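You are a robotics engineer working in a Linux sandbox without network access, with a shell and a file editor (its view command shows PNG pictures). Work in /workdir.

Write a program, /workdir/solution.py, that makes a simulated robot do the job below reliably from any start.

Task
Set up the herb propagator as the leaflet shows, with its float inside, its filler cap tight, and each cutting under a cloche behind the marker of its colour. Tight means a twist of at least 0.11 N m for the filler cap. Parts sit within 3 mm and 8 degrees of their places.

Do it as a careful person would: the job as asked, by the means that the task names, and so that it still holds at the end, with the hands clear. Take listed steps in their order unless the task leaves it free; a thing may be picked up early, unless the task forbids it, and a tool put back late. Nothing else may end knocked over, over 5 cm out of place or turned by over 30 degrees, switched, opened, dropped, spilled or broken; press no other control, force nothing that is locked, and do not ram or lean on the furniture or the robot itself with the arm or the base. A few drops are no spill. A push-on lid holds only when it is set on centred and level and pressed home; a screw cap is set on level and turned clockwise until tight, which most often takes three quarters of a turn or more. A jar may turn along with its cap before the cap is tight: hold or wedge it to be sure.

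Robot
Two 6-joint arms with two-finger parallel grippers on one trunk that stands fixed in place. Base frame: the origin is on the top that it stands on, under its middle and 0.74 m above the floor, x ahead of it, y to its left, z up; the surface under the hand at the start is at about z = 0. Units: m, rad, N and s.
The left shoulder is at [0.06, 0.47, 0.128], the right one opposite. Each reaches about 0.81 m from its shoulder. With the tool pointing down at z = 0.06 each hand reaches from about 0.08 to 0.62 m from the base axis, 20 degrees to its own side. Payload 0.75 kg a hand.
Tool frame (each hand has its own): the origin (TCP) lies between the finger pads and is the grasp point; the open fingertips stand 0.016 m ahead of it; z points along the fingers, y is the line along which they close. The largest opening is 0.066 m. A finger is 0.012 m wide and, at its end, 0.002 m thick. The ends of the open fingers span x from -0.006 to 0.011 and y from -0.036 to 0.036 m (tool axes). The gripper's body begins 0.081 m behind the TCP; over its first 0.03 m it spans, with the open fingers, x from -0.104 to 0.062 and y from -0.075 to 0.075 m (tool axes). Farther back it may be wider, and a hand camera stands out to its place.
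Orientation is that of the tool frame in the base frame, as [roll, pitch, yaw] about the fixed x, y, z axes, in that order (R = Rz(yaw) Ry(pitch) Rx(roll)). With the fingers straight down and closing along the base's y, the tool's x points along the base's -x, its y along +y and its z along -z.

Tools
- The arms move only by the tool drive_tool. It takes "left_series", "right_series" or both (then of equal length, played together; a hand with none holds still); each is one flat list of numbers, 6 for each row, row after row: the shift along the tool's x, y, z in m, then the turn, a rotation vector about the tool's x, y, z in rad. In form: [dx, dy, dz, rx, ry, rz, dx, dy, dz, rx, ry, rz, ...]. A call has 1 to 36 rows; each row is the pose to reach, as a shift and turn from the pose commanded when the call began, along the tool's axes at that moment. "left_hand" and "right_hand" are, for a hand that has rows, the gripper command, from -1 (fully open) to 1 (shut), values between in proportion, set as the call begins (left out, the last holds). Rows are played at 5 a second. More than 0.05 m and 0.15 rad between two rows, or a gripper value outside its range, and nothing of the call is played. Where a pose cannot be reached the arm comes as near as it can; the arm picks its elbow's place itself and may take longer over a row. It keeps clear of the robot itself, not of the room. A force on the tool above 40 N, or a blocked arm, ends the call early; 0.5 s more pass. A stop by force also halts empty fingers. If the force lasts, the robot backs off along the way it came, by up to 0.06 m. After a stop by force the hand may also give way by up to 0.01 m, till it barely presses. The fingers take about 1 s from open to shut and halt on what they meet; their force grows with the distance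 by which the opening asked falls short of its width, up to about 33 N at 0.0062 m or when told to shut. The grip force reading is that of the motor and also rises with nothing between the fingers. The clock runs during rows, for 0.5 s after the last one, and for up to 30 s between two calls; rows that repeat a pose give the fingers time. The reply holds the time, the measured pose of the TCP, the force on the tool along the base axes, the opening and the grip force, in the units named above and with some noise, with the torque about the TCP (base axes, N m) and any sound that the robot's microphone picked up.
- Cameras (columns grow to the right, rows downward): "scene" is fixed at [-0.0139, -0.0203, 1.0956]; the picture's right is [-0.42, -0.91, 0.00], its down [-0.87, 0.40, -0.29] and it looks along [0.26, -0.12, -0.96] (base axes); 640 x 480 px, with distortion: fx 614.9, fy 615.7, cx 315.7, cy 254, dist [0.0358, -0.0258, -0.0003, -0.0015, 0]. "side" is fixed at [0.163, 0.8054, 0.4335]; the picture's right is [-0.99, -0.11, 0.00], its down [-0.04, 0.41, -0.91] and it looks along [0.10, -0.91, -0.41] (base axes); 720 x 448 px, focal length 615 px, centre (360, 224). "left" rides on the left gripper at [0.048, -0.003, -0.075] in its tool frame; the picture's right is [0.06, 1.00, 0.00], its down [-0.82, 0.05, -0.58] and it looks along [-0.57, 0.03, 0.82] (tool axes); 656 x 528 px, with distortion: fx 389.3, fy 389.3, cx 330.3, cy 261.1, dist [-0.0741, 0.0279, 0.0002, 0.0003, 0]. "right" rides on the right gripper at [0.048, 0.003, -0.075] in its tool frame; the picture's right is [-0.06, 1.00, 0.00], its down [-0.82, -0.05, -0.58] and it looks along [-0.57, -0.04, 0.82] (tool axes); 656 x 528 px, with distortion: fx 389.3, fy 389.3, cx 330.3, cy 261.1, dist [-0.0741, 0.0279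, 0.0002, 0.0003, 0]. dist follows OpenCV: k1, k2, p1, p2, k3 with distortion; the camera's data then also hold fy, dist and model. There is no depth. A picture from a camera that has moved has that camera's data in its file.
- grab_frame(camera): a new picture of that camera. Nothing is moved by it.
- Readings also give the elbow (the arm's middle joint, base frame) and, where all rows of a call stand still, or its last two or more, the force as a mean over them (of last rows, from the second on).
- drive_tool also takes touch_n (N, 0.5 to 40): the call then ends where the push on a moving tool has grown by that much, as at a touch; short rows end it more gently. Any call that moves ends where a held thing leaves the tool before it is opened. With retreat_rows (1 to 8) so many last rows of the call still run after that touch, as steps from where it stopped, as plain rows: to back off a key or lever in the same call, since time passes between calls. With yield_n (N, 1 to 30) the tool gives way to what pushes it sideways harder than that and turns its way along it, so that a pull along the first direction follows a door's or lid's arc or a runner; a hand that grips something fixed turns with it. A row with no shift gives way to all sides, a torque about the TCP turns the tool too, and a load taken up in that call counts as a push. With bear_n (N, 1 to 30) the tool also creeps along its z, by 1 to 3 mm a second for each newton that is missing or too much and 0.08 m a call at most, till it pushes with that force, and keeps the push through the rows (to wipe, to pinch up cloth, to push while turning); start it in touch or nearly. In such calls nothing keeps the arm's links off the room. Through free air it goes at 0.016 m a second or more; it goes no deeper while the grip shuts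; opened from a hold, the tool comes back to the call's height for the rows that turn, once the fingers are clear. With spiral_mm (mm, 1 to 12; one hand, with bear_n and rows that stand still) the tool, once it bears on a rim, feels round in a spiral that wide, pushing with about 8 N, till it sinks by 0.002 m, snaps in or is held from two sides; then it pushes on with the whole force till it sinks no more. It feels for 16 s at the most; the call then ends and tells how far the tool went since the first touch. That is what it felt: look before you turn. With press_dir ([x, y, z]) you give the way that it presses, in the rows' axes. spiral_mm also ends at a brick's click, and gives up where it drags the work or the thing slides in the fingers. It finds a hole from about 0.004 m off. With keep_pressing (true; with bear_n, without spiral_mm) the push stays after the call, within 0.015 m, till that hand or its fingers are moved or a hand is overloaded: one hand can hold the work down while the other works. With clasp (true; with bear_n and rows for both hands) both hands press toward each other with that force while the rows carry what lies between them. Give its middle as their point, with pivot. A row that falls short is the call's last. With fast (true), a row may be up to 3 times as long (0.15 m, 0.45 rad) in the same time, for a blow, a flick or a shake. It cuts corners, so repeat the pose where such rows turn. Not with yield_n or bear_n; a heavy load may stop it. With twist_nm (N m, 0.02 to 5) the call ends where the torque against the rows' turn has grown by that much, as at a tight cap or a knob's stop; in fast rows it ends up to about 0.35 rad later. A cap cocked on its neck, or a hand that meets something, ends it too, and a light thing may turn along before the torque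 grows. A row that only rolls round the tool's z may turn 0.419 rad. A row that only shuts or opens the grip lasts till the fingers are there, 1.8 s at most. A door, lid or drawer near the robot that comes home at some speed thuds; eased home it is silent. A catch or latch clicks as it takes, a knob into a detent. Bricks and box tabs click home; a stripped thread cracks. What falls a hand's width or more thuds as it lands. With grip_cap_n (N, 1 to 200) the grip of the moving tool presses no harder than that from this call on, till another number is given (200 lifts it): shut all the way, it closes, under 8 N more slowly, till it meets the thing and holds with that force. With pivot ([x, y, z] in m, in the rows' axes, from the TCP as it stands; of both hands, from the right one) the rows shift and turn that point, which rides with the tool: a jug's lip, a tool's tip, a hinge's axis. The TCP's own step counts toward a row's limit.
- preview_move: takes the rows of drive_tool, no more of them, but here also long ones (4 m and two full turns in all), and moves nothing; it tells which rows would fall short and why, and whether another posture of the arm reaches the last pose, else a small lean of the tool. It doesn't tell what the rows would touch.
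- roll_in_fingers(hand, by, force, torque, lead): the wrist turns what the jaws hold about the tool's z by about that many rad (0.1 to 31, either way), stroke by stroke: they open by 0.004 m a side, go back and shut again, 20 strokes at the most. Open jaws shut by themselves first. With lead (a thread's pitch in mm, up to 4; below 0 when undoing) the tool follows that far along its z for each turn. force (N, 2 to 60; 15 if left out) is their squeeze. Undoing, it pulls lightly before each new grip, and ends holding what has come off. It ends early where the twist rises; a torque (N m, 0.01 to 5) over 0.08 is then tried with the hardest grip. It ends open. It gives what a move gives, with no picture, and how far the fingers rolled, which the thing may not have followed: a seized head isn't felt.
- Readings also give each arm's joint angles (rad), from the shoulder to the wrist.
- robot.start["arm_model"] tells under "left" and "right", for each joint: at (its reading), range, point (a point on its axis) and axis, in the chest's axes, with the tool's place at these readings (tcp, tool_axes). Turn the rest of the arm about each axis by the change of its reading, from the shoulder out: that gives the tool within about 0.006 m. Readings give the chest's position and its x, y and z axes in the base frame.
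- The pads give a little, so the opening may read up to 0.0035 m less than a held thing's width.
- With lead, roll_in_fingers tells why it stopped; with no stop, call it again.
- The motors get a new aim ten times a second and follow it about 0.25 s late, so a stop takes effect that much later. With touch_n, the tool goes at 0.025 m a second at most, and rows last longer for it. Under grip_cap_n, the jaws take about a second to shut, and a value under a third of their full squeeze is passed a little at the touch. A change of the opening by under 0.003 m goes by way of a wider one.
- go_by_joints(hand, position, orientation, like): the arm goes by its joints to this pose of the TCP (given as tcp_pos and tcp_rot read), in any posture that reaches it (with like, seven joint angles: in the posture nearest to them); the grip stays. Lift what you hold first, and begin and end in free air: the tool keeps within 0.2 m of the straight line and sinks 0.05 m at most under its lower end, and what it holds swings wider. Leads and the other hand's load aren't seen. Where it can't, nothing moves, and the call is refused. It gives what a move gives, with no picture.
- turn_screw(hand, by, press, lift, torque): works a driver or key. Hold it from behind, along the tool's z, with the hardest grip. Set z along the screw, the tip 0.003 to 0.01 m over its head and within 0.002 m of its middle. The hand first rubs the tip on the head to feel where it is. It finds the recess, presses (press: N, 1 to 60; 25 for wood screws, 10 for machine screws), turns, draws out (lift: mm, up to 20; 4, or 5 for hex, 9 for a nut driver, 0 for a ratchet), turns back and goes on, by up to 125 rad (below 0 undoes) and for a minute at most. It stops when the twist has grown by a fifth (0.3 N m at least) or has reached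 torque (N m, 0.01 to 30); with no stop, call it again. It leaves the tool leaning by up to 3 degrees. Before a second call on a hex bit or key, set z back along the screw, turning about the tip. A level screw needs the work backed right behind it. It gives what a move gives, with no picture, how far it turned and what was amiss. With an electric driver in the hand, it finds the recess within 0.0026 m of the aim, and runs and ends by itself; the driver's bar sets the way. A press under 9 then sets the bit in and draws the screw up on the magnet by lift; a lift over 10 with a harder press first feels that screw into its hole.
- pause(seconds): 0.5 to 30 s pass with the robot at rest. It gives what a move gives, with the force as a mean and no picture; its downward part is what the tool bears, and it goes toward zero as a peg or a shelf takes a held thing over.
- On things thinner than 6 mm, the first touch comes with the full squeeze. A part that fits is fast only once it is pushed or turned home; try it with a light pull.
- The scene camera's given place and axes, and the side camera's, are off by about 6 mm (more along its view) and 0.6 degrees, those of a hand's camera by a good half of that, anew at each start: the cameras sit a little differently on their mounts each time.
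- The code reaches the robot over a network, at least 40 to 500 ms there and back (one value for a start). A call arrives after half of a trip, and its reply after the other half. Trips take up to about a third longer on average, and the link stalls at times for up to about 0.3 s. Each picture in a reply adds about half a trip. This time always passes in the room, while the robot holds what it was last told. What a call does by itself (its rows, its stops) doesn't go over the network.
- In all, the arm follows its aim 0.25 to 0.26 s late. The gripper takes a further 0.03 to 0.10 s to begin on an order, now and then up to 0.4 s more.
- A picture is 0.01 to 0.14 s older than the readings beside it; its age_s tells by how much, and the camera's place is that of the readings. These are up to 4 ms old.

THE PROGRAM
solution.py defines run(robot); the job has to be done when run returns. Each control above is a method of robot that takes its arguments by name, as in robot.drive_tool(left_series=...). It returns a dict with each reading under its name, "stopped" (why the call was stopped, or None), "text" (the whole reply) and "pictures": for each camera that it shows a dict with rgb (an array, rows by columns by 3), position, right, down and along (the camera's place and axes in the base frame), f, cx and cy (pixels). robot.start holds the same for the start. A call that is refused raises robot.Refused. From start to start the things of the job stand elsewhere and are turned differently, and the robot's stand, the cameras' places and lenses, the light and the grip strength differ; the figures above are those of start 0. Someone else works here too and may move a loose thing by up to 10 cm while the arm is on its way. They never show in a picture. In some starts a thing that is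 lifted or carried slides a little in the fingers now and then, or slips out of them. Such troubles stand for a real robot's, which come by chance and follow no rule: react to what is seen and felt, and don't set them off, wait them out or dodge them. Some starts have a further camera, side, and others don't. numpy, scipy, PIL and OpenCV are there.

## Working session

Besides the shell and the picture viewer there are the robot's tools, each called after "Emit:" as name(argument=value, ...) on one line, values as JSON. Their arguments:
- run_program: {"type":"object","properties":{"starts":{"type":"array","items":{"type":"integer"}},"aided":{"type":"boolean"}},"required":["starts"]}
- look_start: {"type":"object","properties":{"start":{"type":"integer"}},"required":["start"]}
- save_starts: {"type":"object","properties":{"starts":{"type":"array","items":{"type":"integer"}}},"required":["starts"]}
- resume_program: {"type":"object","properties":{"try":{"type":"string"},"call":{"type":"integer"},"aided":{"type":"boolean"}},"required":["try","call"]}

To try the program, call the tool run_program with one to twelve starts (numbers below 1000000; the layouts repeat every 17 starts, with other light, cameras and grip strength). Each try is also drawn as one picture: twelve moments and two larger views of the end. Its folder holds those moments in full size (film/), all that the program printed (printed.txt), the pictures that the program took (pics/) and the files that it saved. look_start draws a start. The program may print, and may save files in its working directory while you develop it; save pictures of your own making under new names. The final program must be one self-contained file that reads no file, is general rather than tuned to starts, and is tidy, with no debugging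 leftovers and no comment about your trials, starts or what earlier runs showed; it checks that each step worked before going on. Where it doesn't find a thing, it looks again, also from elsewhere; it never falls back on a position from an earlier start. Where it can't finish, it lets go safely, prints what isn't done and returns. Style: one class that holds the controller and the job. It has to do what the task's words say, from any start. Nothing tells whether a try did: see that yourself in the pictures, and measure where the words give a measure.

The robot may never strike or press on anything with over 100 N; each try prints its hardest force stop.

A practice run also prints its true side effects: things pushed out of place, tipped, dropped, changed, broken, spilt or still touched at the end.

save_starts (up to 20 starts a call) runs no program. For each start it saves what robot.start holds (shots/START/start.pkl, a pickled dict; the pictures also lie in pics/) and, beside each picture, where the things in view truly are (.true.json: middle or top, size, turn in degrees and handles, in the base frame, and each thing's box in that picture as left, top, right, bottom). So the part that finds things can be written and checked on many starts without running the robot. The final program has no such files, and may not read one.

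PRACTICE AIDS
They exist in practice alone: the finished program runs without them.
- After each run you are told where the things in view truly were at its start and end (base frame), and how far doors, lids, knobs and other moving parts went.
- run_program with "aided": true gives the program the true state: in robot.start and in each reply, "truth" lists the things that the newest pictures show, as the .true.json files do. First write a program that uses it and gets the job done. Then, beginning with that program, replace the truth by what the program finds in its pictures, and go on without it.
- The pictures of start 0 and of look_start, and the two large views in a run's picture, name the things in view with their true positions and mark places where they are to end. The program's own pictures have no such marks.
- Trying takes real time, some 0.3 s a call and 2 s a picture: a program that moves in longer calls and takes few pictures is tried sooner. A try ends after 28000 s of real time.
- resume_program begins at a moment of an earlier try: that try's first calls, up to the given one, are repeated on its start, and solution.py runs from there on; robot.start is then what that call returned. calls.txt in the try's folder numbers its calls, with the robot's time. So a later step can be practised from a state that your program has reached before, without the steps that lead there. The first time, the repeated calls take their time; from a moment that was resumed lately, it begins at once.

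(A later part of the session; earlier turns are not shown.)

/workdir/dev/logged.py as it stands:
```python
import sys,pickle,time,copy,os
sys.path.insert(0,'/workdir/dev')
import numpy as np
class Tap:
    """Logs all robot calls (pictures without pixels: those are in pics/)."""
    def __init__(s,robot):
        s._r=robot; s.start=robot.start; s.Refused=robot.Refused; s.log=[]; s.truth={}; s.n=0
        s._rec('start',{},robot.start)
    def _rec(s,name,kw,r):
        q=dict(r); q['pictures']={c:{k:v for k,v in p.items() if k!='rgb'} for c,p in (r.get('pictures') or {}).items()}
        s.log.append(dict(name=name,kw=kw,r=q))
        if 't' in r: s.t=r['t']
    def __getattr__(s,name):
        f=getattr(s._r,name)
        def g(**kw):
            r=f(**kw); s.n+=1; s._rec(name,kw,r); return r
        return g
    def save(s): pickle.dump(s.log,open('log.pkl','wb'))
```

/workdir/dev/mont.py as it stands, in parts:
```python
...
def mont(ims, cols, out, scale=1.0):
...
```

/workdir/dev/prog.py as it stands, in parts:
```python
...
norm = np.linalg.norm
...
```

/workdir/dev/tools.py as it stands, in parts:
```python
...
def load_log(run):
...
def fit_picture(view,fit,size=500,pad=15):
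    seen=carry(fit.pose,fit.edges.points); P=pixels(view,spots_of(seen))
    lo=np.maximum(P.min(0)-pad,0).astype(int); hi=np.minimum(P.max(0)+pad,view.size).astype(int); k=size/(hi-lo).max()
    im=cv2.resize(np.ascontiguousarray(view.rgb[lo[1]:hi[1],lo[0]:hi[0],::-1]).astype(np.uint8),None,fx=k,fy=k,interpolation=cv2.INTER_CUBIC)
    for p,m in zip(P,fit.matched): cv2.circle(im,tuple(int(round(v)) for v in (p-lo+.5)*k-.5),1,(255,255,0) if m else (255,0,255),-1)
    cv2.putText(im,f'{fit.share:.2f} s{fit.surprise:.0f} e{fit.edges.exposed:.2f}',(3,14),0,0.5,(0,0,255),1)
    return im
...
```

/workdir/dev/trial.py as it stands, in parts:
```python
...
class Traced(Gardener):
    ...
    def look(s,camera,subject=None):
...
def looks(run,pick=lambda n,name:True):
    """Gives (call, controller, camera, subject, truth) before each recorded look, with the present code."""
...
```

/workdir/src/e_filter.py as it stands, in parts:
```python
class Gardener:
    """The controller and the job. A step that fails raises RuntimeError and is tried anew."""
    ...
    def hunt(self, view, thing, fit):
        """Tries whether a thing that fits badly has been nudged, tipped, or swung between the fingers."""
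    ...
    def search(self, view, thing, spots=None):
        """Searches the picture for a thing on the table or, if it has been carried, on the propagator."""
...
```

```bash
cd /workdir/dev; cat > t_see.py <<'EOF'
"""t_see.py run:call ... -- the subject's chosen fit."""
from trial import *
ims=[]
for a in sys.argv[1:]:
    run,k=a.split(':'); K=[int(x) for x in k.split(',')]
    for n,g,cam,sub,T in looks(run,lambda n,_:n in K):
        got=[]; g.hunt=lambda v,t,f:(lambda r:(got.append(r) if t is sub else 0,r)[1])(Gardener.hunt(g,v,t,f))
        v=g.look(cam,sub); F=[f for t,f in v.fits if t is sub]
        ims+=[fit_picture(v,(got or F)[0],400,40)]
mont(ims,4,'/workdir/tmp/m.png',.85)
EOF
python t_see.py 033_start129:469,472,476,481,493,495,549 033_start139:203
```

```text
(no output)
```

View /workdir/tmp/m.png

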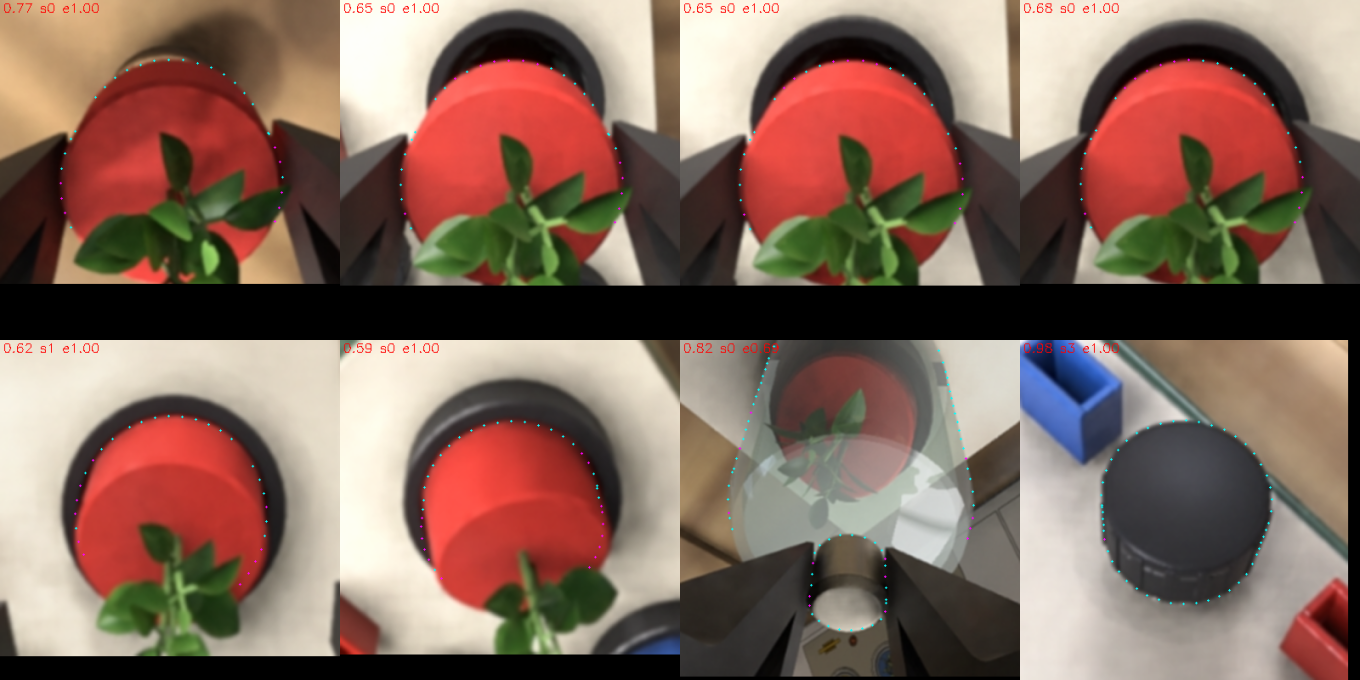

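```bash
cd /workdir/dev; cat > st_verify.py <<'EOF'
import re,glob,sys,collections
kind=sys.argv[1]; rows=[]
for f in sorted(glob.glob('/workdir/runs/0[23]*/trace.txt')):
    if int(f.split('/')[3][:3])<int(sys.argv[2]): continue
    buf=[]
    for l in open(f):
        if 'fingers' in l or 'SNAP' in l: buf=[]
        if 'look#' in l: buf.append(l)
        m=re.search(r'VERIFY ((\w+ )?%s) (\w+)'%kind,l)
        if m:
            S=[[float(x) for x in re.findall(m[1]+r':([\d.]+)',b)] for b in buf]; E=[re.search(r'ERR\[.*\](-?\d+)',b) for b in buf]
            rows.append((f.split('/')[3],[int(b.split()[0]) for b in buf],m[1],m[3],[(s[0],max(s)) if len(s)>1 else s[0] for s in S if s],[int(e[1]) for e in E if e])); buf=[]
first=lambda x:x[0] if isinstance(x,tuple) else x
rows=[r for r in rows if r[4]]
print(len(rows)); 
for r in sorted(rows,key=lambda r:max(map(first,r[4])))[:int(sys.argv[3])]: print(*r)
import numpy as np
print(np.percentile([first(x) for r in rows for x in r[4]],[5,10,25,50,75]))
EOF
python st_verify.py cutting 21 16; grep -E "^ *49[35] " ../runs/033_start129/trace.txt | grep look | sed 's/red cutting://g' | cut -c1-520
```

```text
138
021_start0 [382, 384] red cutting True [(0.61, 0.97), (0.41, 0.9)] [19, 2]
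025_start5 [602, 604] yellow cutting False [(0.61, 0.72), (0.48, 0.95)] [-33, -7]
021_start5 [590, 592] red cutting False [(0.62, 0.84), (0.1, 0.73)] [-24, -3]
025_start5 [643, 645] yellow cutting True [(0.59, 0.75), (0.62, 0.85)] [-19, -19]
033_start129 [493, 495] red cutting True [(0.62, 0.83), (0.59, 0.88)] [-17, -17]
027_start108 [509, 511] blue cutting True [(0.64, 0.85), (0.61, 0.94)] [0, 0]
027_start120 [435, 437] blue cutting True [(0.64, 0.88), (0.62, 0.95)] [0, 2]
028_start124 [490, 492] blue cutting True [(0.64, 0.93), (0.65, 0.74)] [2, 2]
025_start65 [426, 428] blue cutting True [(0.47, 0.93), 0.66] [1, 1]
021_start12 [406, 408] blue cutting True [(0.55, 0.89), 0.67] [1, 1]
033_start128 [440, 442] red cutting True [(0.64, 0.85), 0.67] [5, 4]
025_start80 [411, 413] blue cutting True [(0.52, 0.89), 0.69] [3, 2]
025_start65 [461, 463] yellow cutting True [(0.59, 0.81), 0.71] [0, 0]
028_start108 [577, 579] yellow cutting True [0.71, 0.7] [0, 1]
021_start7 [377, 379] red cutting True [0.72, 0.69] [0, 1]
025_start67 [521, 523] red cutting True [0.69, 0.72] [0, 0]
[0.52   0.593  0.7075 0.81   0.9   ]
 493  679.1   look#103 right  deck:0.98/s6/e0.61 0.62/s1/e1.00 0.19/s1/e1.00X 0.34/s1/e0.89X 0.31/s1/e0.89X 0.25/s0/e1.00X 0.83/s3/e0.76 0.63/s1/e0.79 0.70/s0/e0.47 0.78/s2/e0.73 0.82/s4/e0.90 0.49/s2/e1.00 0.67/s2/e0.81 0.56/s0/e0.83 0.64/s0/e1.00 0.64/s0/e0.51 0.36/s1/e0.96X 0.43/s4/e0.96X 0.62/s0/e1.00 0.73/s0/e1.00 0.81/s1/e0.81 0.82/s1/e0.73 0.43/s0/e0.89X 0.59/s1/e0.92 0.70/s1/e0.84 0.49/s1/e0.87 0.43/s3/e0.94X pot:0.29/s0/e0.78X chg[-0.2 -1.2 0.0] tilt1.1 ERR[5.3 -1.3 -3.2]-17
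 495  682.9   look#104 right  deck:0.80/s1/e0.51 0.59/s0/e1.00 0.35/s2/e0.85X 0.32/s2/e0.72X 0.46/s1/e0.78 0.34/s3/e0.91X 0.62/s2/e0.69 0.71/s1/e0.60 0.88/s2/e0.54 0.81/s3/e0.85 0.57/s3/e1.00 0.63/s3/e0.90 0.59/s1/e1.00 0.78/s0/e0.55 0.66/s0/e1.00 0.88/s3/e0.63 0.31/s2/e1.00X 0.34/s1/e1.00X 0.66/s1/e0.87 0.76/s1/e0.56 0.52/s1/e0.49 0.42/s2/e0.86X 0.43/s3/e0.93X 0.69/s1/e0.67 0.61/s1/e0.69 0.39/s3/e0.85X 0.37/s3/e0.74X chg[0.0 -0.2 -0.2] tilt1.2 ERR[5.3 -1.5 -3.4]-17
```

```bash
cd /workdir/dev; python - <<'EOF'
from trial import *
import glob
for d in sorted(glob.glob('/workdir/runs/033_*')+glob.glob('/workdir/runs/02[78]_*')):
    run=d.split('/')[-1]; L=load_log(run); out=[]
    for n,e in enumerate(L):
        if 'twist_nm' in e['kw']:
            a='left' if 'left_series' in e['kw'] else 'right'
            dz=(np.array(e['r'][a+'_tcp_pos'])-L[n-1]['r'][a+'_tcp_pos'])*1e3
            out.append(f"{dz[2]:.1f}/{norm(dz[:2]):.0f}/{e['r'][a+'_force'][2]:.0f}N{'*' if e['r']['stopped'] else ''}")
    print(run[4:],' '.join(out))
L=load_log('033_start139')
for n in (188,189,190,191,192,193): r=L[n]['r']; print(n,L[n]['name'],r['left_tcp_pos'],r['left_tcp_rot'],r['left_force'],r['left_ft_torque'],r['left_width'])
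EOF
```

```text
start106 -1.1/1/2N -1.5/0/5N 0.1/1/-1N -1.5/1/1N* 0.0/0/0N*
start108 0.1/1/0N 0.1/2/-0N -1.2/1/1N -0.7/2/0N* 0.1/1/-0N*
start113 
start120 -1.5/1/4N -1.3/1/4N -1.4/3/4N 0.3/1/0N* 0.2/1/2N*
start121 -1.6/1/6N -1.1/1/4N -0.9/1/6N 0.1/0/1N* 0.0/1/3N*
start122 3.1/2/0N 3.9/2/-2N -1.3/1/6N 0.0/1/0N -0.6/2/-0N* 0.1/1/-1N*
start124 -1.8/1/2N 1.4/2/1N 1.2/1/0N 2.4/2/-0N* -0.1/0/3N*
start126 -0.3/3/1N -0.2/0/0N -0.6/1/1N 1.7/3/-1N* 0.0/0/2N*
start102 0.0/1/1N 1.1/2/-1N -0.7/1/3N 0.3/0/0N* 0.0/1/-2N*
start108 2.7/1/-1N 0.8/3/-0N 0.5/2/0N 1.0/5/-0N* -0.1/1/0N*
start110 -1.3/1/7N -1.0/4/9N -0.8/1/1N -0.1/2/1N* -0.1/0/1N*
start112 1.7/1/-3N -1.2/1/2N -1.2/0/0N -1.1/3/3N 0.4/1/0N* 0.1/1/1N*
start113 
start114 -1.0/2/3N 1.0/1/0N 0.4/1/-1N -1.2/1/-1N* 0.0/0/1N*
start115 -0.1/0/0N -0.2/0/0N -0.3/1/-1N -0.5/0/0N* 0.0/0/0N*
start124 0.6/2/1N 1.4/1/-0N -1.9/1/4N 0.1/3/1N* -0.1/1/1N*
start128 -0.7/1/9N 2.2/2/-3N -0.2/1/-0N 2.2/1/-3N 1.4/0/-0N 0.4/1/-0N* 0.0/0/-0N*
start129 0.0/1/-1N -1.8/1/6N 1.8/0/0N 1.4/1/0N* 0.1/0/-0N*
start131 
start133 -1.1/1/-0N -0.9/1/1N 0.5/1/0N 0.1/0/-0N* 0.0/0/-2N*
start135 0.4/1/0N -0.1/1/-1N 0.0/1/1N -1.1/1/-1N* -0.4/0/-0N*
start139 0.0/1/2N 0.5/0/-0N -1.8/0/9N 0.6/1/4N* -0.2/2/3N*
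start142 -1.1/2/2N 1.5/1/0N 0.9/2/0N -1.1/2/2N* 0.0/1/0N*
start147 0.2/1/-0N -0.4/2/1N -1.2/2/0N 0.7/1/-1N* 0.2/0/0N*
188 drive_tool [0.3009, -0.0138, 0.0972] [-3.11, 0.01, -2.742] [2.5, -4.4, 0.9] [0.08, 0.1, 0.03] 0.0285
189 drive_tool [0.3021, -0.0139, 0.0978] [3.101, -0.005, 0.522] [2.4, -3.0, 3.8] [0.21, 0.04, -0.14] 0.0284
190 go_by_joints [0.3019, -0.0138, 0.0979] [3.101, -0.005, 0.524] [-0.5, 1.9, -0.5] [-0.1, -0.02, 0.0] 0.0284
191 go_by_joints [0.3018, -0.0138, 0.098] [3.103, -0.005, 0.524] [-1.4, 1.8, 0.2] [-0.07, -0.02, 0.0] 0.0284
192 drive_tool [0.3019, -0.0145, 0.0982] [3.098, -0.003, 0.522] [1.9, -3.4, 0.2] [0.06, 0.03, 0.01] 0.0403
193 drive_tool [0.3025, -0.0151, 0.0995] [-3.096, 0.011, -2.746] [0.4, 0.5, -0.4] [-0.07, -0.07, -0.03] 0.0403
```

```bash
cd /workdir && wc -l src/* && cat src/h_job.py
```

```text
  276 src/a_geometry.py
  182 src/b_models.py
  351 src/c_vision.py
   71 src/d_reach.py
  260 src/e_filter.py
  185 src/f_motion.py
  137 src/g_plan.py
  398 src/h_job.py
 1860 total

    # ------------------------------------------------------------ handling

    def advance(self, arm, goal):
        """Feels its way to a pose in short steps; gives the distance that is left where it is held up."""
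        way = goal[:3, 3] - self.where(arm)[:3, 3]
        left, way, stalls = norm(way), unit(way), 0
        while left > 0.7 * MM and stalls < 2:
            stride = min(left, 4.5 * MM)
            self.step(arm, shift(*way * (stride - left)) @ goal)
            gain = left - way @ (goal[:3, 3] - self.where(arm)[:3, 3])
            left, stalls = left - gain, stalls + 1 if gain < 0.3 * stride else 0
            if arm.force[2] > FIRM_TOUCH:
                break
        return left

    @contextlib.contextmanager
    def trying(self, tool):
        """Notes the stance if the work in it fails, so that the next plan prefers another."""
        self.failed_stances.append(tool)
        yield
        self.failed_stances.pop()

    def close_in(self, arm, thing, hold):
        """Brings the open fingers round a thing, checking on the way that it is still there."""
        def before(distance):
            return self.where(thing) @ hold.pose @ shift(z=-distance)

        self.park(self.other(arm))
        planned = self.middle(thing)
        self.travel(arm, self.joints_for(arm, before(LOOK_BACK)), hold.grip.width + FINGER_PLAY)
        self.ensure_reach(arm, before(-2 * MM), shift(z=0.03) @ before(0))
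        for _ in range(2):
            self.look(arm.camera, thing)
            if not thing.confirmed or norm(self.middle(thing) - planned) > 8 * MM:
                raise RuntimeError(f"the {thing.name} isn't where it was")
            arm.engaged = True
            self.settle(arm, before(0.024), MM)
        deeper = 2 * MM if hold.grip.bite < 2 else 0
        if self.advance(arm, before(-deeper)) > 3 * MM + deeper:
            thing.confirmed = False
            raise RuntimeError(f"the fingers met something on their way to the {thing.name}")

    def fetch(self, arm, thing, hold):
        self.close_in(arm, thing, hold)
        self.set_fingers(arm, 0, grip_cap_n=SQUEEZE.get(thing.kind, 18))
        arm.grasp = arm.opening
        if not -4 * MM < arm.grasp - hold.grip.width < 3 * MM:
            self.set_fingers(arm, max(hold.grip.width, arm.grasp) + FINGER_PLAY)
            thing.confirmed = False
            raise RuntimeError(f"the fingers closed to {arm.grasp / MM:.1f} mm on the {thing.name}")
        lift, held = self.lift_of(thing), invert(self.where(arm)) @ self.where(thing)
        pinch = carry(held @ hold.pose, (FINGERTIP - hold.grip.bite) * MM * Z)
        squared = from_twist(np.r_[pinch * (1, 0, 1), np.cross(held[:3, :3] @ hold.pose[:3, 1], Y)])
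        self.assume(thing, arm, squared @ shift(*-pinch) @ held, MM, 0.025)
        arm.load, thing.hold, thing.carried, thing.misses = thing, hold, True, 0
        self.step(arm, shift(z=lift) @ self.where(arm))
        arm.engaged = False
        self.watch_load(arm)

    def watch_load(self, arm):
        """Measures how the load sits in the fingers; if it has swung there, the carry needs a new plan."""
        thing, axis = arm.load, arm.load.pose[:3, 2]
        thing.misses = 0 if self.look(arm.camera, thing).shows(thing) else thing.misses + 1
        if angle_between(axis, thing.pose[:3, 2]) > 12 * DEG:
            raise RuntimeError(f"the {thing.name} has swung in the fingers")

    def deliver(self, arm, support, goal):
        """Lowers the load to a pose, which goes with its support's, and lets go of it if it has got there."""
        thing, seat = arm.load, invert(self.where(support)) @ goal

        def above(height):
            return shift(z=height) @ self.where(support) @ seat @ invert(thing.pose)

        def centre(height, tolerance):
            self.watch_load(arm)
            if support and not support.confirmed:
                raise RuntimeError(f"the {support.name} isn't where it was")
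            arm.engaged = True
            self.settle(arm, above(height), tolerance)

        self.park(self.other(arm))
        self.travel(arm, self.joints_for(arm, above(thing.halts[0] + HOVER)))
        self.ensure_reach(arm, above(-2 * MM))
        for _ in range(2):
            centre(thing.halts[0], 0.8 * MM)
        for halt in thing.halts[1:]:
            if support and self.advance(arm, above(halt + MM)) < 2 * MM:
                centre(halt, 0.5 * MM)
        left = self.advance(arm, above(-1.5 * MM))
        if thing.kind != "cutting":
            self.loosen(thing, 0.5 * MM, min(0.05, MM / thing.shape.radius))
            self.look(arm.camera, thing)
        if support and (left > thing.drop + 2 * MM or angle_between(self.where(thing)[:3, 2], Z) > 7 * DEG):
            self.loosen(thing, 2 * MM, 0.05)
            raise RuntimeError(f"the {thing.name} doesn't go into its place")
        self.hand_over(thing, support)
        self.loosen(thing, 1.5 * MM, min(0.05, 2 * MM / thing.shape.radius))
        self.let_go(arm)

    def let_go(self, arm):
        arm.load.hold = arm.load = None
        self.set_fingers(arm, arm.opening + FINGER_PLAY)
        self.back_off(arm)

    def back_off(self, arm):
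        """Draws the hand straight back, or its load up. What it has touched may have shifted the deck a little."""
        arm.engaged = False
        self.loosen(self.deck, [0.4 * MM, 0.4 * MM, 0], [0, 0, 0.004])
        way = (arm.load.halts[0] + HOVER) * Z if arm.load else -LOOK_BACK * self.where(arm)[:3, 2]
        for share in (1, 0.5):
            tool = shift(*share * way) @ self.where(arm)
            if joint_room(self.joints_for(arm, tool)) > 0:
                self.step(arm, tool)
                break

    def misfit(self, thing):
        """How far a part is from its seat, as a share of what is allowed."""
        support, seats = self.seats(thing)
        pose, shares = self.relative(support, thing)[0], []
        for seat, _ in seats:
            off = carry(pose, thing.shape.middle) - carry(seat, thing.shape.middle)
            off[2] -= np.clip(off[2], -2.5 * MM, MM)
            turned = angle_between(pose[:3, 2], Z) if thing.round else norm(between(seat, pose)[3:])
            shares.append(max(norm(off) / (3 * MM), turned / (8 * DEG)))
        return min(shares)

    def verify(self, thing, arm, spare=0.0):
        """Measures a part in its seat, from further sides while there is doubt.

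        Nothing centres a cloche, so it has to leave a share of what is allowed to `spare`. A marker's
        socket lets it lean nearly as far as is allowed and no farther, so it only has to be in there.
        """
        allowed = {"cloche": 1 - spare, "marker": 1.6}.get(thing.kind, 1)
        thing.installed, thing.judged = False, True
        self.hand_over(thing, self.seats(thing)[0])
        sightings = self.look(arm.camera, thing).shows(thing)
        for _ in range(3):
            if sightings >= 2 and not allowed - 0.3 < self.misfit(thing) < allowed + 1:
                break
            sightings += self.inspect(self.middle(thing), 0.13 + thing.shape.radius, arm, thing, 35 * DEG).shows(thing)
        if not sightings:
            self.account_for(thing)
        elif self.misfit(thing) > allowed:
            raise RuntimeError(f"the {thing.name} doesn't sit right")
        thing.installed = True
        if thing is self.deck:
            self.hand_over(self.deck, None)
            self.hand_over(self.trough, self.deck)

    def account_for(self, thing):
        """Searches all over for a part that doesn't show in its seat; if it is nowhere else, it is in there."""
        support = self.seats(thing)[0]
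        pose = self.relative(support, thing)[0]
        self.lose(thing)
        self.survey([thing])
        if thing.found:
            raise RuntimeError(f"the {thing.name} isn't where it was put")
        print(f"The {thing.name} was put in its place, but the pictures don't confirm it.")
        self.assume(thing, support, pose, MM, 0.01)
        thing.found = thing.confirmed = True

    def lose(self, thing):
        self.hand_over(thing, None)
        thing.found = thing.confirmed = thing.judged = thing.installed = False

    def note_fall(self, thing):
        """A part that slipped out over its seat is looked for there first."""
        support, seats = self.seats(thing)
        fallen = self.relative(support, thing)[0]
        self.lose(thing)
        for seat, _ in seats[::-1]:
            if norm((fallen - seat)[:2, 3]) < 0.015:
                self.assume(thing, support, seat, 3 * MM, min(0.1, 3 * MM / thing.shape.radius))
                thing.found = True

    def clear_hands(self):
        """After a mishap: sees what is still held and draws the hands away."""
        self.relax()
        for arm in self.arms:
            if self.has_dropped(arm):
                self.note_fall(arm.load)
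                arm.load.hold = arm.load = None
            if arm.engaged:
                self.back_off(arm)

    # ------------------------------------------------------------ the job

    def nearest_arm(self, point):
        return min(self.arms, key=lambda arm: norm(point - shoulder(arm.side)))

    def survey(self, needed):
        """Looks about until the needed things, and all that are in doubt, have been seen twice alike."""
        lost = [self.middle(thing)[:2] for thing in needed if not thing.found and self.prepared]
        places, tries = [*lost, None, *lost, *SEARCH_SPOTS, None], []
        while True:
            doubtful = [thing for thing in self.things if thing.found and not thing.confirmed
                        and thing.kind != "leaflet" and tries.count(id(thing)) < 12]
            if doubtful:
                thing = min(doubtful, key=lambda thing: (thing is not self.trough, -self.middle(thing)[1]))
                tries.append(id(thing))
                point = self.middle(thing)
                self.inspect(point, 0.2 + thing.shape.radius, self.nearest_arm(point), thing)
                if tries.count(id(thing)) % 4 == 0 and not thing.confirmed and not thing.installed:
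                    self.lose(thing)
            elif all(thing.found for thing in needed) or not places:
                return
            elif (place := places.pop(0)) is None:
                self.park(*self.arms)
                self.look(self.scene)
            else:
                self.inspect(np.r_[place, 0.02], 0.34, self.nearest_arm(np.r_[place, 0]))

    def study(self, arm, thing, count):
        """Looks at a large part from several sides, which pins down both the part and the arm's errors."""
        if not arm.gauged:
            self.covariance[arm.slot, arm.slot] += np.diag(JOINT_DOUBT ** 2) / 4
        for number in range(count):
            self.inspect(self.middle(thing), 0.26, arm, thing, (15 + number % 2 * 15) * DEG)
        arm.gauged = True

    def note_board(self, board):
        """Finds a board from the parts that stand as they were packed, and enters its holders as obstacles."""
        packed, seen = np.transpose([(complex(x, y) * MM, complex(*self.where(thing)[:2, 3]))
                                     for kind, x, y in board.packed for thing in self.all_of(kind)])
        guesses = []
        for i, j in itertools.combinations(range(len(seen)), 2):
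            yaw = np.angle(seen[j] - seen[i]) - np.angle(packed[j] - packed[i])
            origins = seen - packed * np.exp(1j * yaw)
            votes = ramp(np.abs(origins - origins[i]), 0.025, 0).sum()
            guesses.append((votes, shift(origins[i].real, origins[i].imag) @ turn("z", yaw)))
        pose = max(guesses, key=first_of)[1]
        self.fixtures.append((board.holders, pose))
        self.boards = np.vstack([self.boards, carry(pose, board.ground.skin)])
        return pose

    def prepare(self):
        self.survey(self.things)
        for thing in (self.trough, self.deck):
            if not thing.found:
                raise RuntimeError(f"the {thing.name} isn't to be seen")
        arm = self.nearest_arm(self.middle(self.deck))
        self.study(arm, self.deck, 3)
        self.study(arm, self.trough, 2)
        if not self.trough.confirmed or self.trough.well_votes < WELL_VOTES / 2:
            raise RuntimeError("the trough's well doesn't show")
        self.tray, _ = map(self.note_board, BOARDS)
        self.prepared = self.trough.installed = True

    def face_markers(self):
        """A marker's outline doesn't tell its front, so it is taken to face as it was packed or set in."""
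        for marker in self.all_of("marker"):
            stand = self.where(self.deck) if marker.carried else self.tray
            if not marker.holder and marker.pose[:3, 1] @ stand[:3, 1] < -0.5:
                self.assume(marker, None, marker.pose @ turn("z", np.pi), 2 * MM, 0.03)

    def install(self, waiting):
        """Carries one of the waiting parts to its place, or to where it can be gripped better."""
        waiting = [thing for thing in waiting if thing.hold] or waiting
        self.survey([self.trough, self.deck, *waiting])
        found = [thing for thing in waiting if thing.found]
        if not found:
            raise RuntimeError(f"the {waiting[0].name} isn't to be seen")
        self.face_markers()
        for thing in found:
            if not thing.hold and not thing.judged and self.misfit(thing) < 2:
                self.verify(thing, self.nearest_arm(self.middle(thing)), SPARE)
                return
        plan = self.plan(self.foremost(found))
        arm, thing = plan.arm, plan.thing
        if not arm.gauged:
            self.study(arm, self.deck, 4)
        if not thing.hold:
            with self.trying(self.where(thing) @ plan.hold.pose):
                self.fetch(arm, thing, plan.hold)
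        with self.trying(plan.goal @ invert(thing.pose)):
            self.deliver(arm, plan.support, plan.goal)
        if plan.final:
            thing.placings += 1
            self.verify(thing, arm, SPARE * max(5 - thing.placings, 0))
        else:
            thing.confirmed = False

    def roll_range(self, arm):
        """How far the last joint lets the hand roll freely round the cap, against and with the clock."""
        obstacles, ends = self.obstacles(arm, [self.cap, self.deck]), []
        for notch in np.outer([0.2, -0.2], arm.side * ROLL):
            joints = arm.joints
            for _ in range(8):
                further = joints + notch
                if joint_room(further) > 0.05 and self.clearance(arm, further, arm.opening, obstacles) > 0.01:
                    joints = further
            ends.append(joints[5])
        return ends

    def screw(self, arm, hold, angle):
        """Turns the cap stroke by stroke, centring the hand each time; tells whether the twist stopped it twice."""
        cap, goal, stops = self.cap, self.cap_turned + angle, 0
        start, end = self.roll_range(arm)[::1 if angle > 0 else -1]
        for _ in range(20):
            self.drive(arm, [arm.command + (start - arm.command[5]) * ROLL])
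            self.look(arm.camera, cap)
            tool = self.where(cap) @ hold.pose
            self.settle(arm, tool @ turn("z", between(tool, self.where(arm))[5]))
            self.set_fingers(arm, 0, grip_cap_n=26)
            before = arm.joints
            sunk = shift(z=arm.side * (end - start) * CAP_LEAD) @ self.where(arm)
            stroke = self.joints_for(arm, sunk) - before + (end - start) * ROLL
            reason = self.play(arm, [arm.command + stroke], twist_nm=CAP_TWIST if angle > 0 else 2 * CAP_TWIST)
            turned = arm.side * (before[5] - arm.joints[5])
            self.set_fingers(arm, hold.grip.width + FINGER_PLAY)
            self.cap_turned += turned
            cap.pose[2, 3] = np.clip(cap.pose[2, 3] - turned * CAP_LEAD, CAP_TIGHT, CAP_LOOSE)
            self.loosen(cap, [0, 0, MM], 0.01)
            self.loosen(self.deck, [MM, MM, 0], [0, 0, 0.01])
            if reason and "torque" not in reason:
                raise RuntimeError(f"the stroke on the cap was cut short ({reason.split(';')[0]})")
            stops = stops + 1 if reason else 0
            if stops == 2 or (goal - self.cap_turned) * angle <= 0:
                break
        return stops == 2

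    def tighten(self):
        """Screws the cap down till the twist rises. If it doesn't come down, it is undone and set on anew."""
        cap = self.cap
        self.survey([self.deck])
        stances = [stance for stance in self.stances(cap, self.where(cap), 0).values() if stance.hold.key[1] == 0]
        if not stances:
            raise RuntimeError("no hand can turn the cap")
        stance = min(stances, key=lambda stance: stance.cost - 0.5 * stance.arm.gauged)
        arm = stance.arm
        if not arm.gauged:
            self.study(arm, self.deck, 4)
        with self.trying(self.where(cap) @ stance.hold.pose):
            self.close_in(arm, cap, stance.hold)
            stopped = self.screw(arm, stance.hold, 6 * np.pi)
        self.back_off(arm)
        for _ in range(2):
            self.inspect(self.middle(cap), 0.15, arm, cap, 45 * DEG)
        if cap.pose[2, 3] > (CAP_LOOSE + CAP_TIGHT) / 2:
            self.close_in(arm, cap, stance.hold)
            self.screw(arm, stance.hold, -self.cap_turned - 1)
            self.cap_turned, cap.installed = 0.0, False
            raise RuntimeError("the cap doesn't come down on its thread")
        if not stopped:
            raise RuntimeError("the cap isn't tight yet")
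        self.cap_tight = True

    def check_over(self):
        """Measures once more the parts that later work could have disturbed."""
        for thing in self.all_of("cloche") + self.all_of("marker"):
            arm = self.nearest_arm(self.middle(self.deck))
            self.loosen(thing, [MM, MM, 0.3 * MM], 0.01)
            view = self.inspect(self.middle(thing), 0.13 + thing.shape.radius, arm, thing, 30 * DEG)
            if not view.shows(thing) or self.misfit(thing) > 0.8:
                self.verify(thing, arm, SPARE)
        self.checked = True

    def undone(self):
        """What is still to do, in the leaflet's order, as pairs of a description and a step."""
        steps = [] if self.prepared else [("find the parts", self.prepare)]
        for kind in ORDER:
            waiting = [thing for thing in self.all_of(kind) if not thing.installed]
            steps += [(f"put the {thing.name} in", functools.partial(self.install, waiting)) for thing in waiting]
            if kind == "cap" and not self.cap_tight:
                steps.append(("tighten the cap", self.tighten))
        return steps if self.checked else steps + [("check it all over", self.check_over)]

    def stand_down(self, arm):
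        """Sets down what the hand still holds on whatever is under it, and takes the hand away."""
        with contextlib.suppress(RuntimeError, self.robot.Refused):
            if arm.load:
                self.advance(arm, shift(z=-self.where(arm)[2, 3]) @ self.where(arm))
        with contextlib.suppress(RuntimeError, self.robot.Refused):
            if arm.load:
                self.let_go(arm)
            elif arm.engaged:
                self.back_off(arm)
            self.park(arm)

    def work(self):
        for arm in self.arms:
            self.command_anew(arm, arm.home)
        attempts = collections.Counter()
        while (steps := self.undone()) and attempts[len(steps)] < ATTEMPTS:
            attempts[len(steps)] += 1
            try:
                self.clear_hands()
                steps[0][1]()
            except (RuntimeError, ValueError, ArithmeticError, cv2.error, self.robot.Refused) as trouble:
                print(f"Setback: {trouble}.")
        for arm in self.arms:
            self.stand_down(arm)
        print(f"Not done: {', '.join(text for text, _ in steps)}." if steps else "The propagator is set up.")


def run(robot):
    Gardener(robot).work()
```

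```bash
cd /workdir && cat src/e_filter.py
```

```text
class Gardener:
    """The controller and the job. A step that fails raises RuntimeError and is tried anew."""

    def __init__(self, robot):
        self.robot = robot
        self.nodes, self.covariance = [], np.zeros((0, 0))
        self.arms = [self.add_arm("left", 1), self.add_arm("right", -1)]
        self.scene = self.add_node(Record(name="scene"), view_of(robot.start["pictures"]["scene"]).pose, None,
                                   [0.006, 0.006, 0.012, 0.01, 0.01, 0.01])
        self.things = [self.add_node(thing, np.eye(4), None, np.zeros(6)) for thing in make_kit()]
        for thing in self.things:
            thing.found = thing.confirmed = thing.carried = thing.judged = thing.installed = False
            thing.placings, thing.hold = 0, None
        self.trough, self.deck, self.cap = (self.all_of(kind)[0] for kind in ("trough", "deck", "cap"))
        self.fixtures = [(shape, np.eye(4)) for shape in FIXTURES]
        self.boards, self.tray = np.zeros((0, 3)), np.eye(4)
        self.vantages, self.failed_stances, self.cap_turned = [], [], 0.0
        self.prepared = self.cap_tight = self.checked = False

    def all_of(self, kind):
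        return [thing for thing in self.things if thing.kind == kind]

    # ------------------------------------------------------------ the filter

    def add_node(self, node, pose, holder, spreads):
        """Enters something whose pose, relative to its holder, the filter is to keep."""
        node.pose, node.holder, node.slopes = pose, holder, np.eye(6)
        node.slot = slice(6 * len(self.nodes), 6 * len(self.nodes) + 6)
        self.nodes.append(node)
        self.covariance = block_diag(self.covariance, np.diag(np.square(spreads)))
        return node

    def add_arm(self, name, side):
        base = self.add_node(Record(), np.eye(4), None, [0.002] * 3 + [0.004] * 3)
        arm = Record(name=name, side=side, offsets=np.zeros(6), load=None, gauged=False, engaged=False)
        self.add_node(arm, None, base, JOINT_DOUBT)
        self.read_arm(arm, self.robot.start)
        mount = invert(arm.pose) @ view_of(self.robot.start["pictures"][name]).pose
        arm.camera = self.add_node(Record(name=name), mount, arm, [0.0035] * 3 + [0.006] * 3)
        arm.home = inverse(side, shift(0.3, 0.55 * side, 0.25) @ turn("y", np.pi))
        return arm

    def read_arm(self, arm, reply):
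        tool = shift(*reply[f"{arm.name}_tcp_pos"])
        tool[:3, :3] = Rotation.from_euler("xyz", reply[f"{arm.name}_tcp_rot"]).as_matrix()
        arm.opening, arm.force = reply[f"{arm.name}_width"], np.array(reply[f"{arm.name}_force"])
        self.set_joints(arm, inverse(arm.side, tool))

    @staticmethod
    def set_joints(arm, joints):
        arm.joints, true = joints, joints + arm.offsets
        arm.pose = forward(arm.side, true)
        arm.slopes = np.transpose([between(arm.pose, forward(arm.side, true + 1e-5 * e)) for e in np.eye(6)]) / 1e-5

    def locate(self, node):
        """A node's pose in the room, and how it changes with the filter's state."""
        if node is None:
            return np.eye(4), np.zeros((6, len(self.covariance)))
        pose, slopes = self.locate(node.holder)
        slopes = adjoint(invert(node.pose)) @ slopes
        slopes[:, node.slot] += node.slopes
        return pose @ node.pose, slopes

    def where(self, node):
        return np.eye(4) if node is None else self.where(node.holder) @ node.pose

    def middle(self, thing):
        return carry(self.where(thing), thing.shape.middle)

    def relative(self, origin, node):
        (first, first_slopes), (second, second_slopes) = self.locate(origin), self.locate(node)
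        pose = invert(first) @ second
        return pose, second_slopes - adjoint(invert(pose)) @ first_slopes

    def learn(self, slopes, information, evidence, noise):
        """The Kalman update for a measurement in information form that has further noise on top."""
        discount = np.linalg.inv(np.eye(6) + information @ (noise + slopes @ self.covariance @ slopes.T))
        gain = self.covariance @ slopes.T @ discount
        change = gain @ evidence
        self.covariance -= gain @ information @ slopes @ self.covariance
        self.covariance = (self.covariance + self.covariance.T) / 2
        for node in self.nodes:
            if hasattr(node, "offsets"):
                node.offsets = node.offsets + change[node.slot]
                self.set_joints(node, node.joints)
            else:
                node.pose = node.pose @ from_twist(change[node.slot])

    def loosen(self, thing, shifts, turns):
        self.covariance[thing.slot, thing.slot] += looseness(thing, self.where(thing), shifts, turns)

    def hand_over(self, thing, holder):
        """From now on the thing moves with this holder."""
        passage = np.eye(len(self.covariance))
        thing.pose, passage[thing.slot] = self.relative(holder, thing)
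        thing.holder = holder
        self.covariance = passage @ self.covariance @ passage.T

    def assume(self, thing, holder, pose, shifts, turns):
        thing.holder, thing.pose = holder, pose
        self.covariance[thing.slot] = self.covariance[:, thing.slot] = 0
        self.loosen(thing, shifts, turns)

    # ------------------------------------------------------------ seeing

    def bodies(self, origin=None, without=()):
        """The shapes of all that is known to be in the room, with their poses as seen from a node."""
        found = [(thing.shape, self.where(thing)) for thing in self.things
                 if thing.found and not any(thing is other for other in without)] + self.fixtures
        for arm in self.arms:
            if not any(arm is other for other in without):
                elbow, wrist, tool = arm.holder.pose @ arm_frames(arm.side, arm.joints + arm.offsets)
                found += [(LINK, elbow), (LINK, wrist), (HAND, tool), (fingers(round(arm.opening * 1e4)), tool)]
        inward = invert(self.where(origin))
        return [(shape, inward @ pose) for shape, pose in found]

    def take_picture(self, camera, subject):
        view = view_of(self.robot.grab_frame(camera=camera.name)["pictures"][camera.name])
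        view.camera, view.subject, view.crisp, view.seen = camera, subject, 1 if camera.holder else 0.45, []
        view.glimpse = 0.4 if camera.holder and not camera.holder.gauged else 0.12
        view.shows = lambda thing: any(thing is other for other in view.seen)
        return view

    def look(self, camera, subject=None):
        """Takes a picture, measures the things in it and searches it for the missing ones."""
        view = self.take_picture(camera, subject)
        if camera.holder:
            self.covariance[camera.holder.slot, camera.holder.slot] += np.diag(JOINT_DRIFT ** 2)
            self.gauge_fingers(view, camera.holder)
        for thing in self.things:
            near = subject and norm((self.middle(thing) - self.middle(subject))[:2]) < 0.02
            wanted = near or not thing.installed or not thing.holder
            if thing.found and wanted and (thing.confirmed or thing.bulky):
                self.track(view, thing)
        for thing in self.things:
            if thing.found and not thing.confirmed and not thing.bulky and camera.holder:
                self.confirm(view, thing)
        for thing in self.things:
            if not thing.found:
                self.adopt(view, thing, self.search(view, thing))
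        return view

    def gauge_fingers(self, view, arm):
        """Learns from the open fingers where the camera sits on the hand, while that is still unknown."""
        expected, slopes = self.relative(arm.camera, arm)
        spread = slopes @ self.covariance @ slopes.T
        if spread[1, 1] > MM ** 2:
            fit = fit_outline(view, fingers(round(arm.opening * 1e4)), expected, spread, [])
            if fit and fit.share > 0.8:
                self.learn(slopes, fit.information, fit.evidence, fit_noise(view, fit, 0.3 * MM))

    def measure(self, view, thing, extra=0.0, guess=None):
        """Fits a thing's outline where the filter, with this much extra covariance, allows it to be."""
        expected, slopes = self.relative(view.camera, thing)
        spread = slopes @ self.covariance @ slopes.T + extra + 1e-10 * np.eye(6)
        middle = carry(expected, thing.shape.middle)
        if angle_between(middle, Z) > np.arctan(0.5 * norm(view.size) / view.f) + thing.shape.radius / norm(middle):
            return None
        shape = thing.potted if thing.kind == "cutting" and thing.holder and self.misfit(thing) < 1 else thing.shape
        fit = fit_outline(view, shape, expected, spread, self.bodies(view.camera, [thing]), guess)
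        if fit is None or fit.edges.exposed < view.glimpse:
            return None
        fit.slopes, fit.good = slopes, fit.share > min(thing.crisp, view.crisp) and fit.surprise < 25
        fit.plain = fit.edges.exposed > 0.55 and middle[2] < 0.5
        return fit

    def track(self, view, thing, guess=None):
        """Updates a known thing from the picture; doubts it if it should show plainly and doesn't."""
        if not thing.installed and not thing.bulky:
            self.loosen(thing, 0.3 * MM, 0.003)
        first = fit = self.measure(view, thing, guess=guess)
        if fit and thing is self.trough and thing.well_votes < WELL_VOTES:
            first = fit = self.find_well(view, fit)
        fussy = thing.kind == "marker" and fit and (fit.edges.exposed > 0.85 or not thing.holder)
        convincing = 0 if thing is not view.subject else 0.9 if fussy else 0.65
        if fit and fit.edges.exposed > 0.3 and (not fit.good or fit.share < convincing):
            fit = self.hunt(view, thing, fit)
        if fit and fit.good:
            self.learn(fit.slopes, fit.information, fit.evidence, fit_noise(view, fit, thing.flaw))
            view.seen.append(thing)
            thing.confirmed |= fit.plain and thing.bulky or fit.share > 0.7 and thing.holder is not None
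        elif first and first.plain and thing.holder is None:
            thing.confirmed, thing.found = False, thing.confirmed or not thing.bulky

    def hunt(self, view, thing, fit):
        """Tries whether a thing that fits badly has been nudged, tipped, or swung between the fingers."""
        nudge = np.full(3, 4 * MM), np.array([1, 1, not thing.round]) * min(0.15, 0.006 / thing.shape.radius)
        if thing.bulky and (thing.installed or thing is self.trough):
            nudge = np.array([8 * MM, 8 * MM, 0]), 0.1 * Z
        if thing.kind == "marker" and thing.holder is self.deck:
            nudge = np.full(3, 2 * MM), np.array([0.04, 0, 0])
        extra, given = looseness(thing, self.where(thing), *nudge), thing.pose
        most, guesses = 2 + thing.round if thing is view.subject else 0, []
        for steps in itertools.product(*[range(-most, most + 1) if free else [0] for free in nudge[1]]):
            if np.abs(steps).sum() <= most:
                tipped = from_twist(np.r_[thing.shape.middle, 2 * nudge[1] * steps]) @ shift(*-thing.shape.middle)
                guesses.append((given @ tipped, 0.06 * (any(steps) + np.abs(steps).sum())))
        if thing.hold and fit.share < 0.6:
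            swings = np.arange(-96, 97, 12) * DEG
            guesses += [(PADS @ turn("y", swing) @ invert(PADS) @ given, 0.2) for swing in swings if swing]
        trials = [(fit.share + 0.1 if fit.good else 0, fit, given)]
        for thing.pose, doubt in guesses:
            rival = self.measure(view, thing, extra)
            if rival and rival.good and (not doubt or rival.share > 0.7 and rival.edges.exposed > 0.3):
                doubt += 0.3 * max(fit.edges.exposed - rival.edges.exposed, 0) + 0.005 * rival.surprise
                trials.append((rival.share - doubt, rival, thing.pose))
        _, best, thing.pose = max(trials, key=first_of)
        if best is not fit:
            self.loosen(thing, *nudge)
        return best

    def find_well(self, view, fit):
        """Turns the trough's model half round if the pictures show the well at its other end."""
        trough, turned = self.trough, fit.pose @ turn("z", np.pi)
        rival = snap_outline(view, trough.shape, turned, turned, 1e6 * np.eye(6), self.bodies(view.camera, [trough]), 3)
        for sign, one in ((1, fit), (-1, rival or fit)):
            trough.well_votes += sign * np.sum(one.matched[one.edges.points[:, 2] < 0.03] - 0.35)
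        if trough.well_votes >= 0:
            return fit
        trough.well_votes *= -1
        self.assume(trough, None, trough.pose @ turn("z", np.pi), [0.02, 0.02, 0.0003], [0.001, 0.001, 0.1])
        return self.measure(view, trough, guess=turned)

    def search(self, view, thing, spots=None):
        """Searches the picture for a thing on the table or, if it has been carried, on the propagator."""
        eye, others = self.where(view.camera), self.bodies(view.camera, [thing])
        finds = [recognise(view, eye, thing, others, spots)]
        if thing.carried:
            floor = DECK_TOP - (thing.rests[0].pose[2, 3] if thing.bulky else 4 * MM)
            find = recognise(view, eye, thing, others, spots, floor)
            if find and (np.abs(between(self.where(self.trough), find.pose)[:2]) < self.trough.box.hull[-1, :2]).all():
                finds.append(find)
        return max(filter(None, finds), key=lambda find: find.score, default=None)

    def confirm(self, view, thing):
        """Searches afresh where a doubtful thing is thought to be; two finds that agree confirm it."""
        if thing.holder:
            self.track(view, thing)
        expected, others = self.relative(view.camera, thing)[0], self.bodies(view.camera, [thing])
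        middle = carry(expected, thing.shape.middle)
        if (thing.confirmed or not 0.05 < middle[2] < 0.5
                or visible_edges(view, thing.shape, expected, others).exposed < 0.55):
            return
        find = self.search(view, thing, [spots_of(middle)])
        if find:
            sight = carry(find.fitted, thing.shape.middle)
            alike = abs(find.fitted[:3, 0] @ expected[:3, 0]) > 0.95 or thing.round
            if alike and norm(np.cross(middle, unit(sight))) < 0.02 and find.fitted[:3, 2] @ expected[:3, 2] > 0.95:
                self.track(view, thing)
                thing.confirmed = view.shows(thing)
        if not thing.confirmed:
            self.adopt(view, thing, find)

    def adopt(self, view, thing, find):
        thing.found, thing.confirmed, thing.well_votes = find is not None, False, 0
        if find:
            wobble = find.rest.wobble
            self.assume(thing, None, find.pose, [0.03, 0.03, min(0.005, 0.3 * wobble)], [wobble, wobble, 0.2])
            self.track(view, thing, find.fitted)
```

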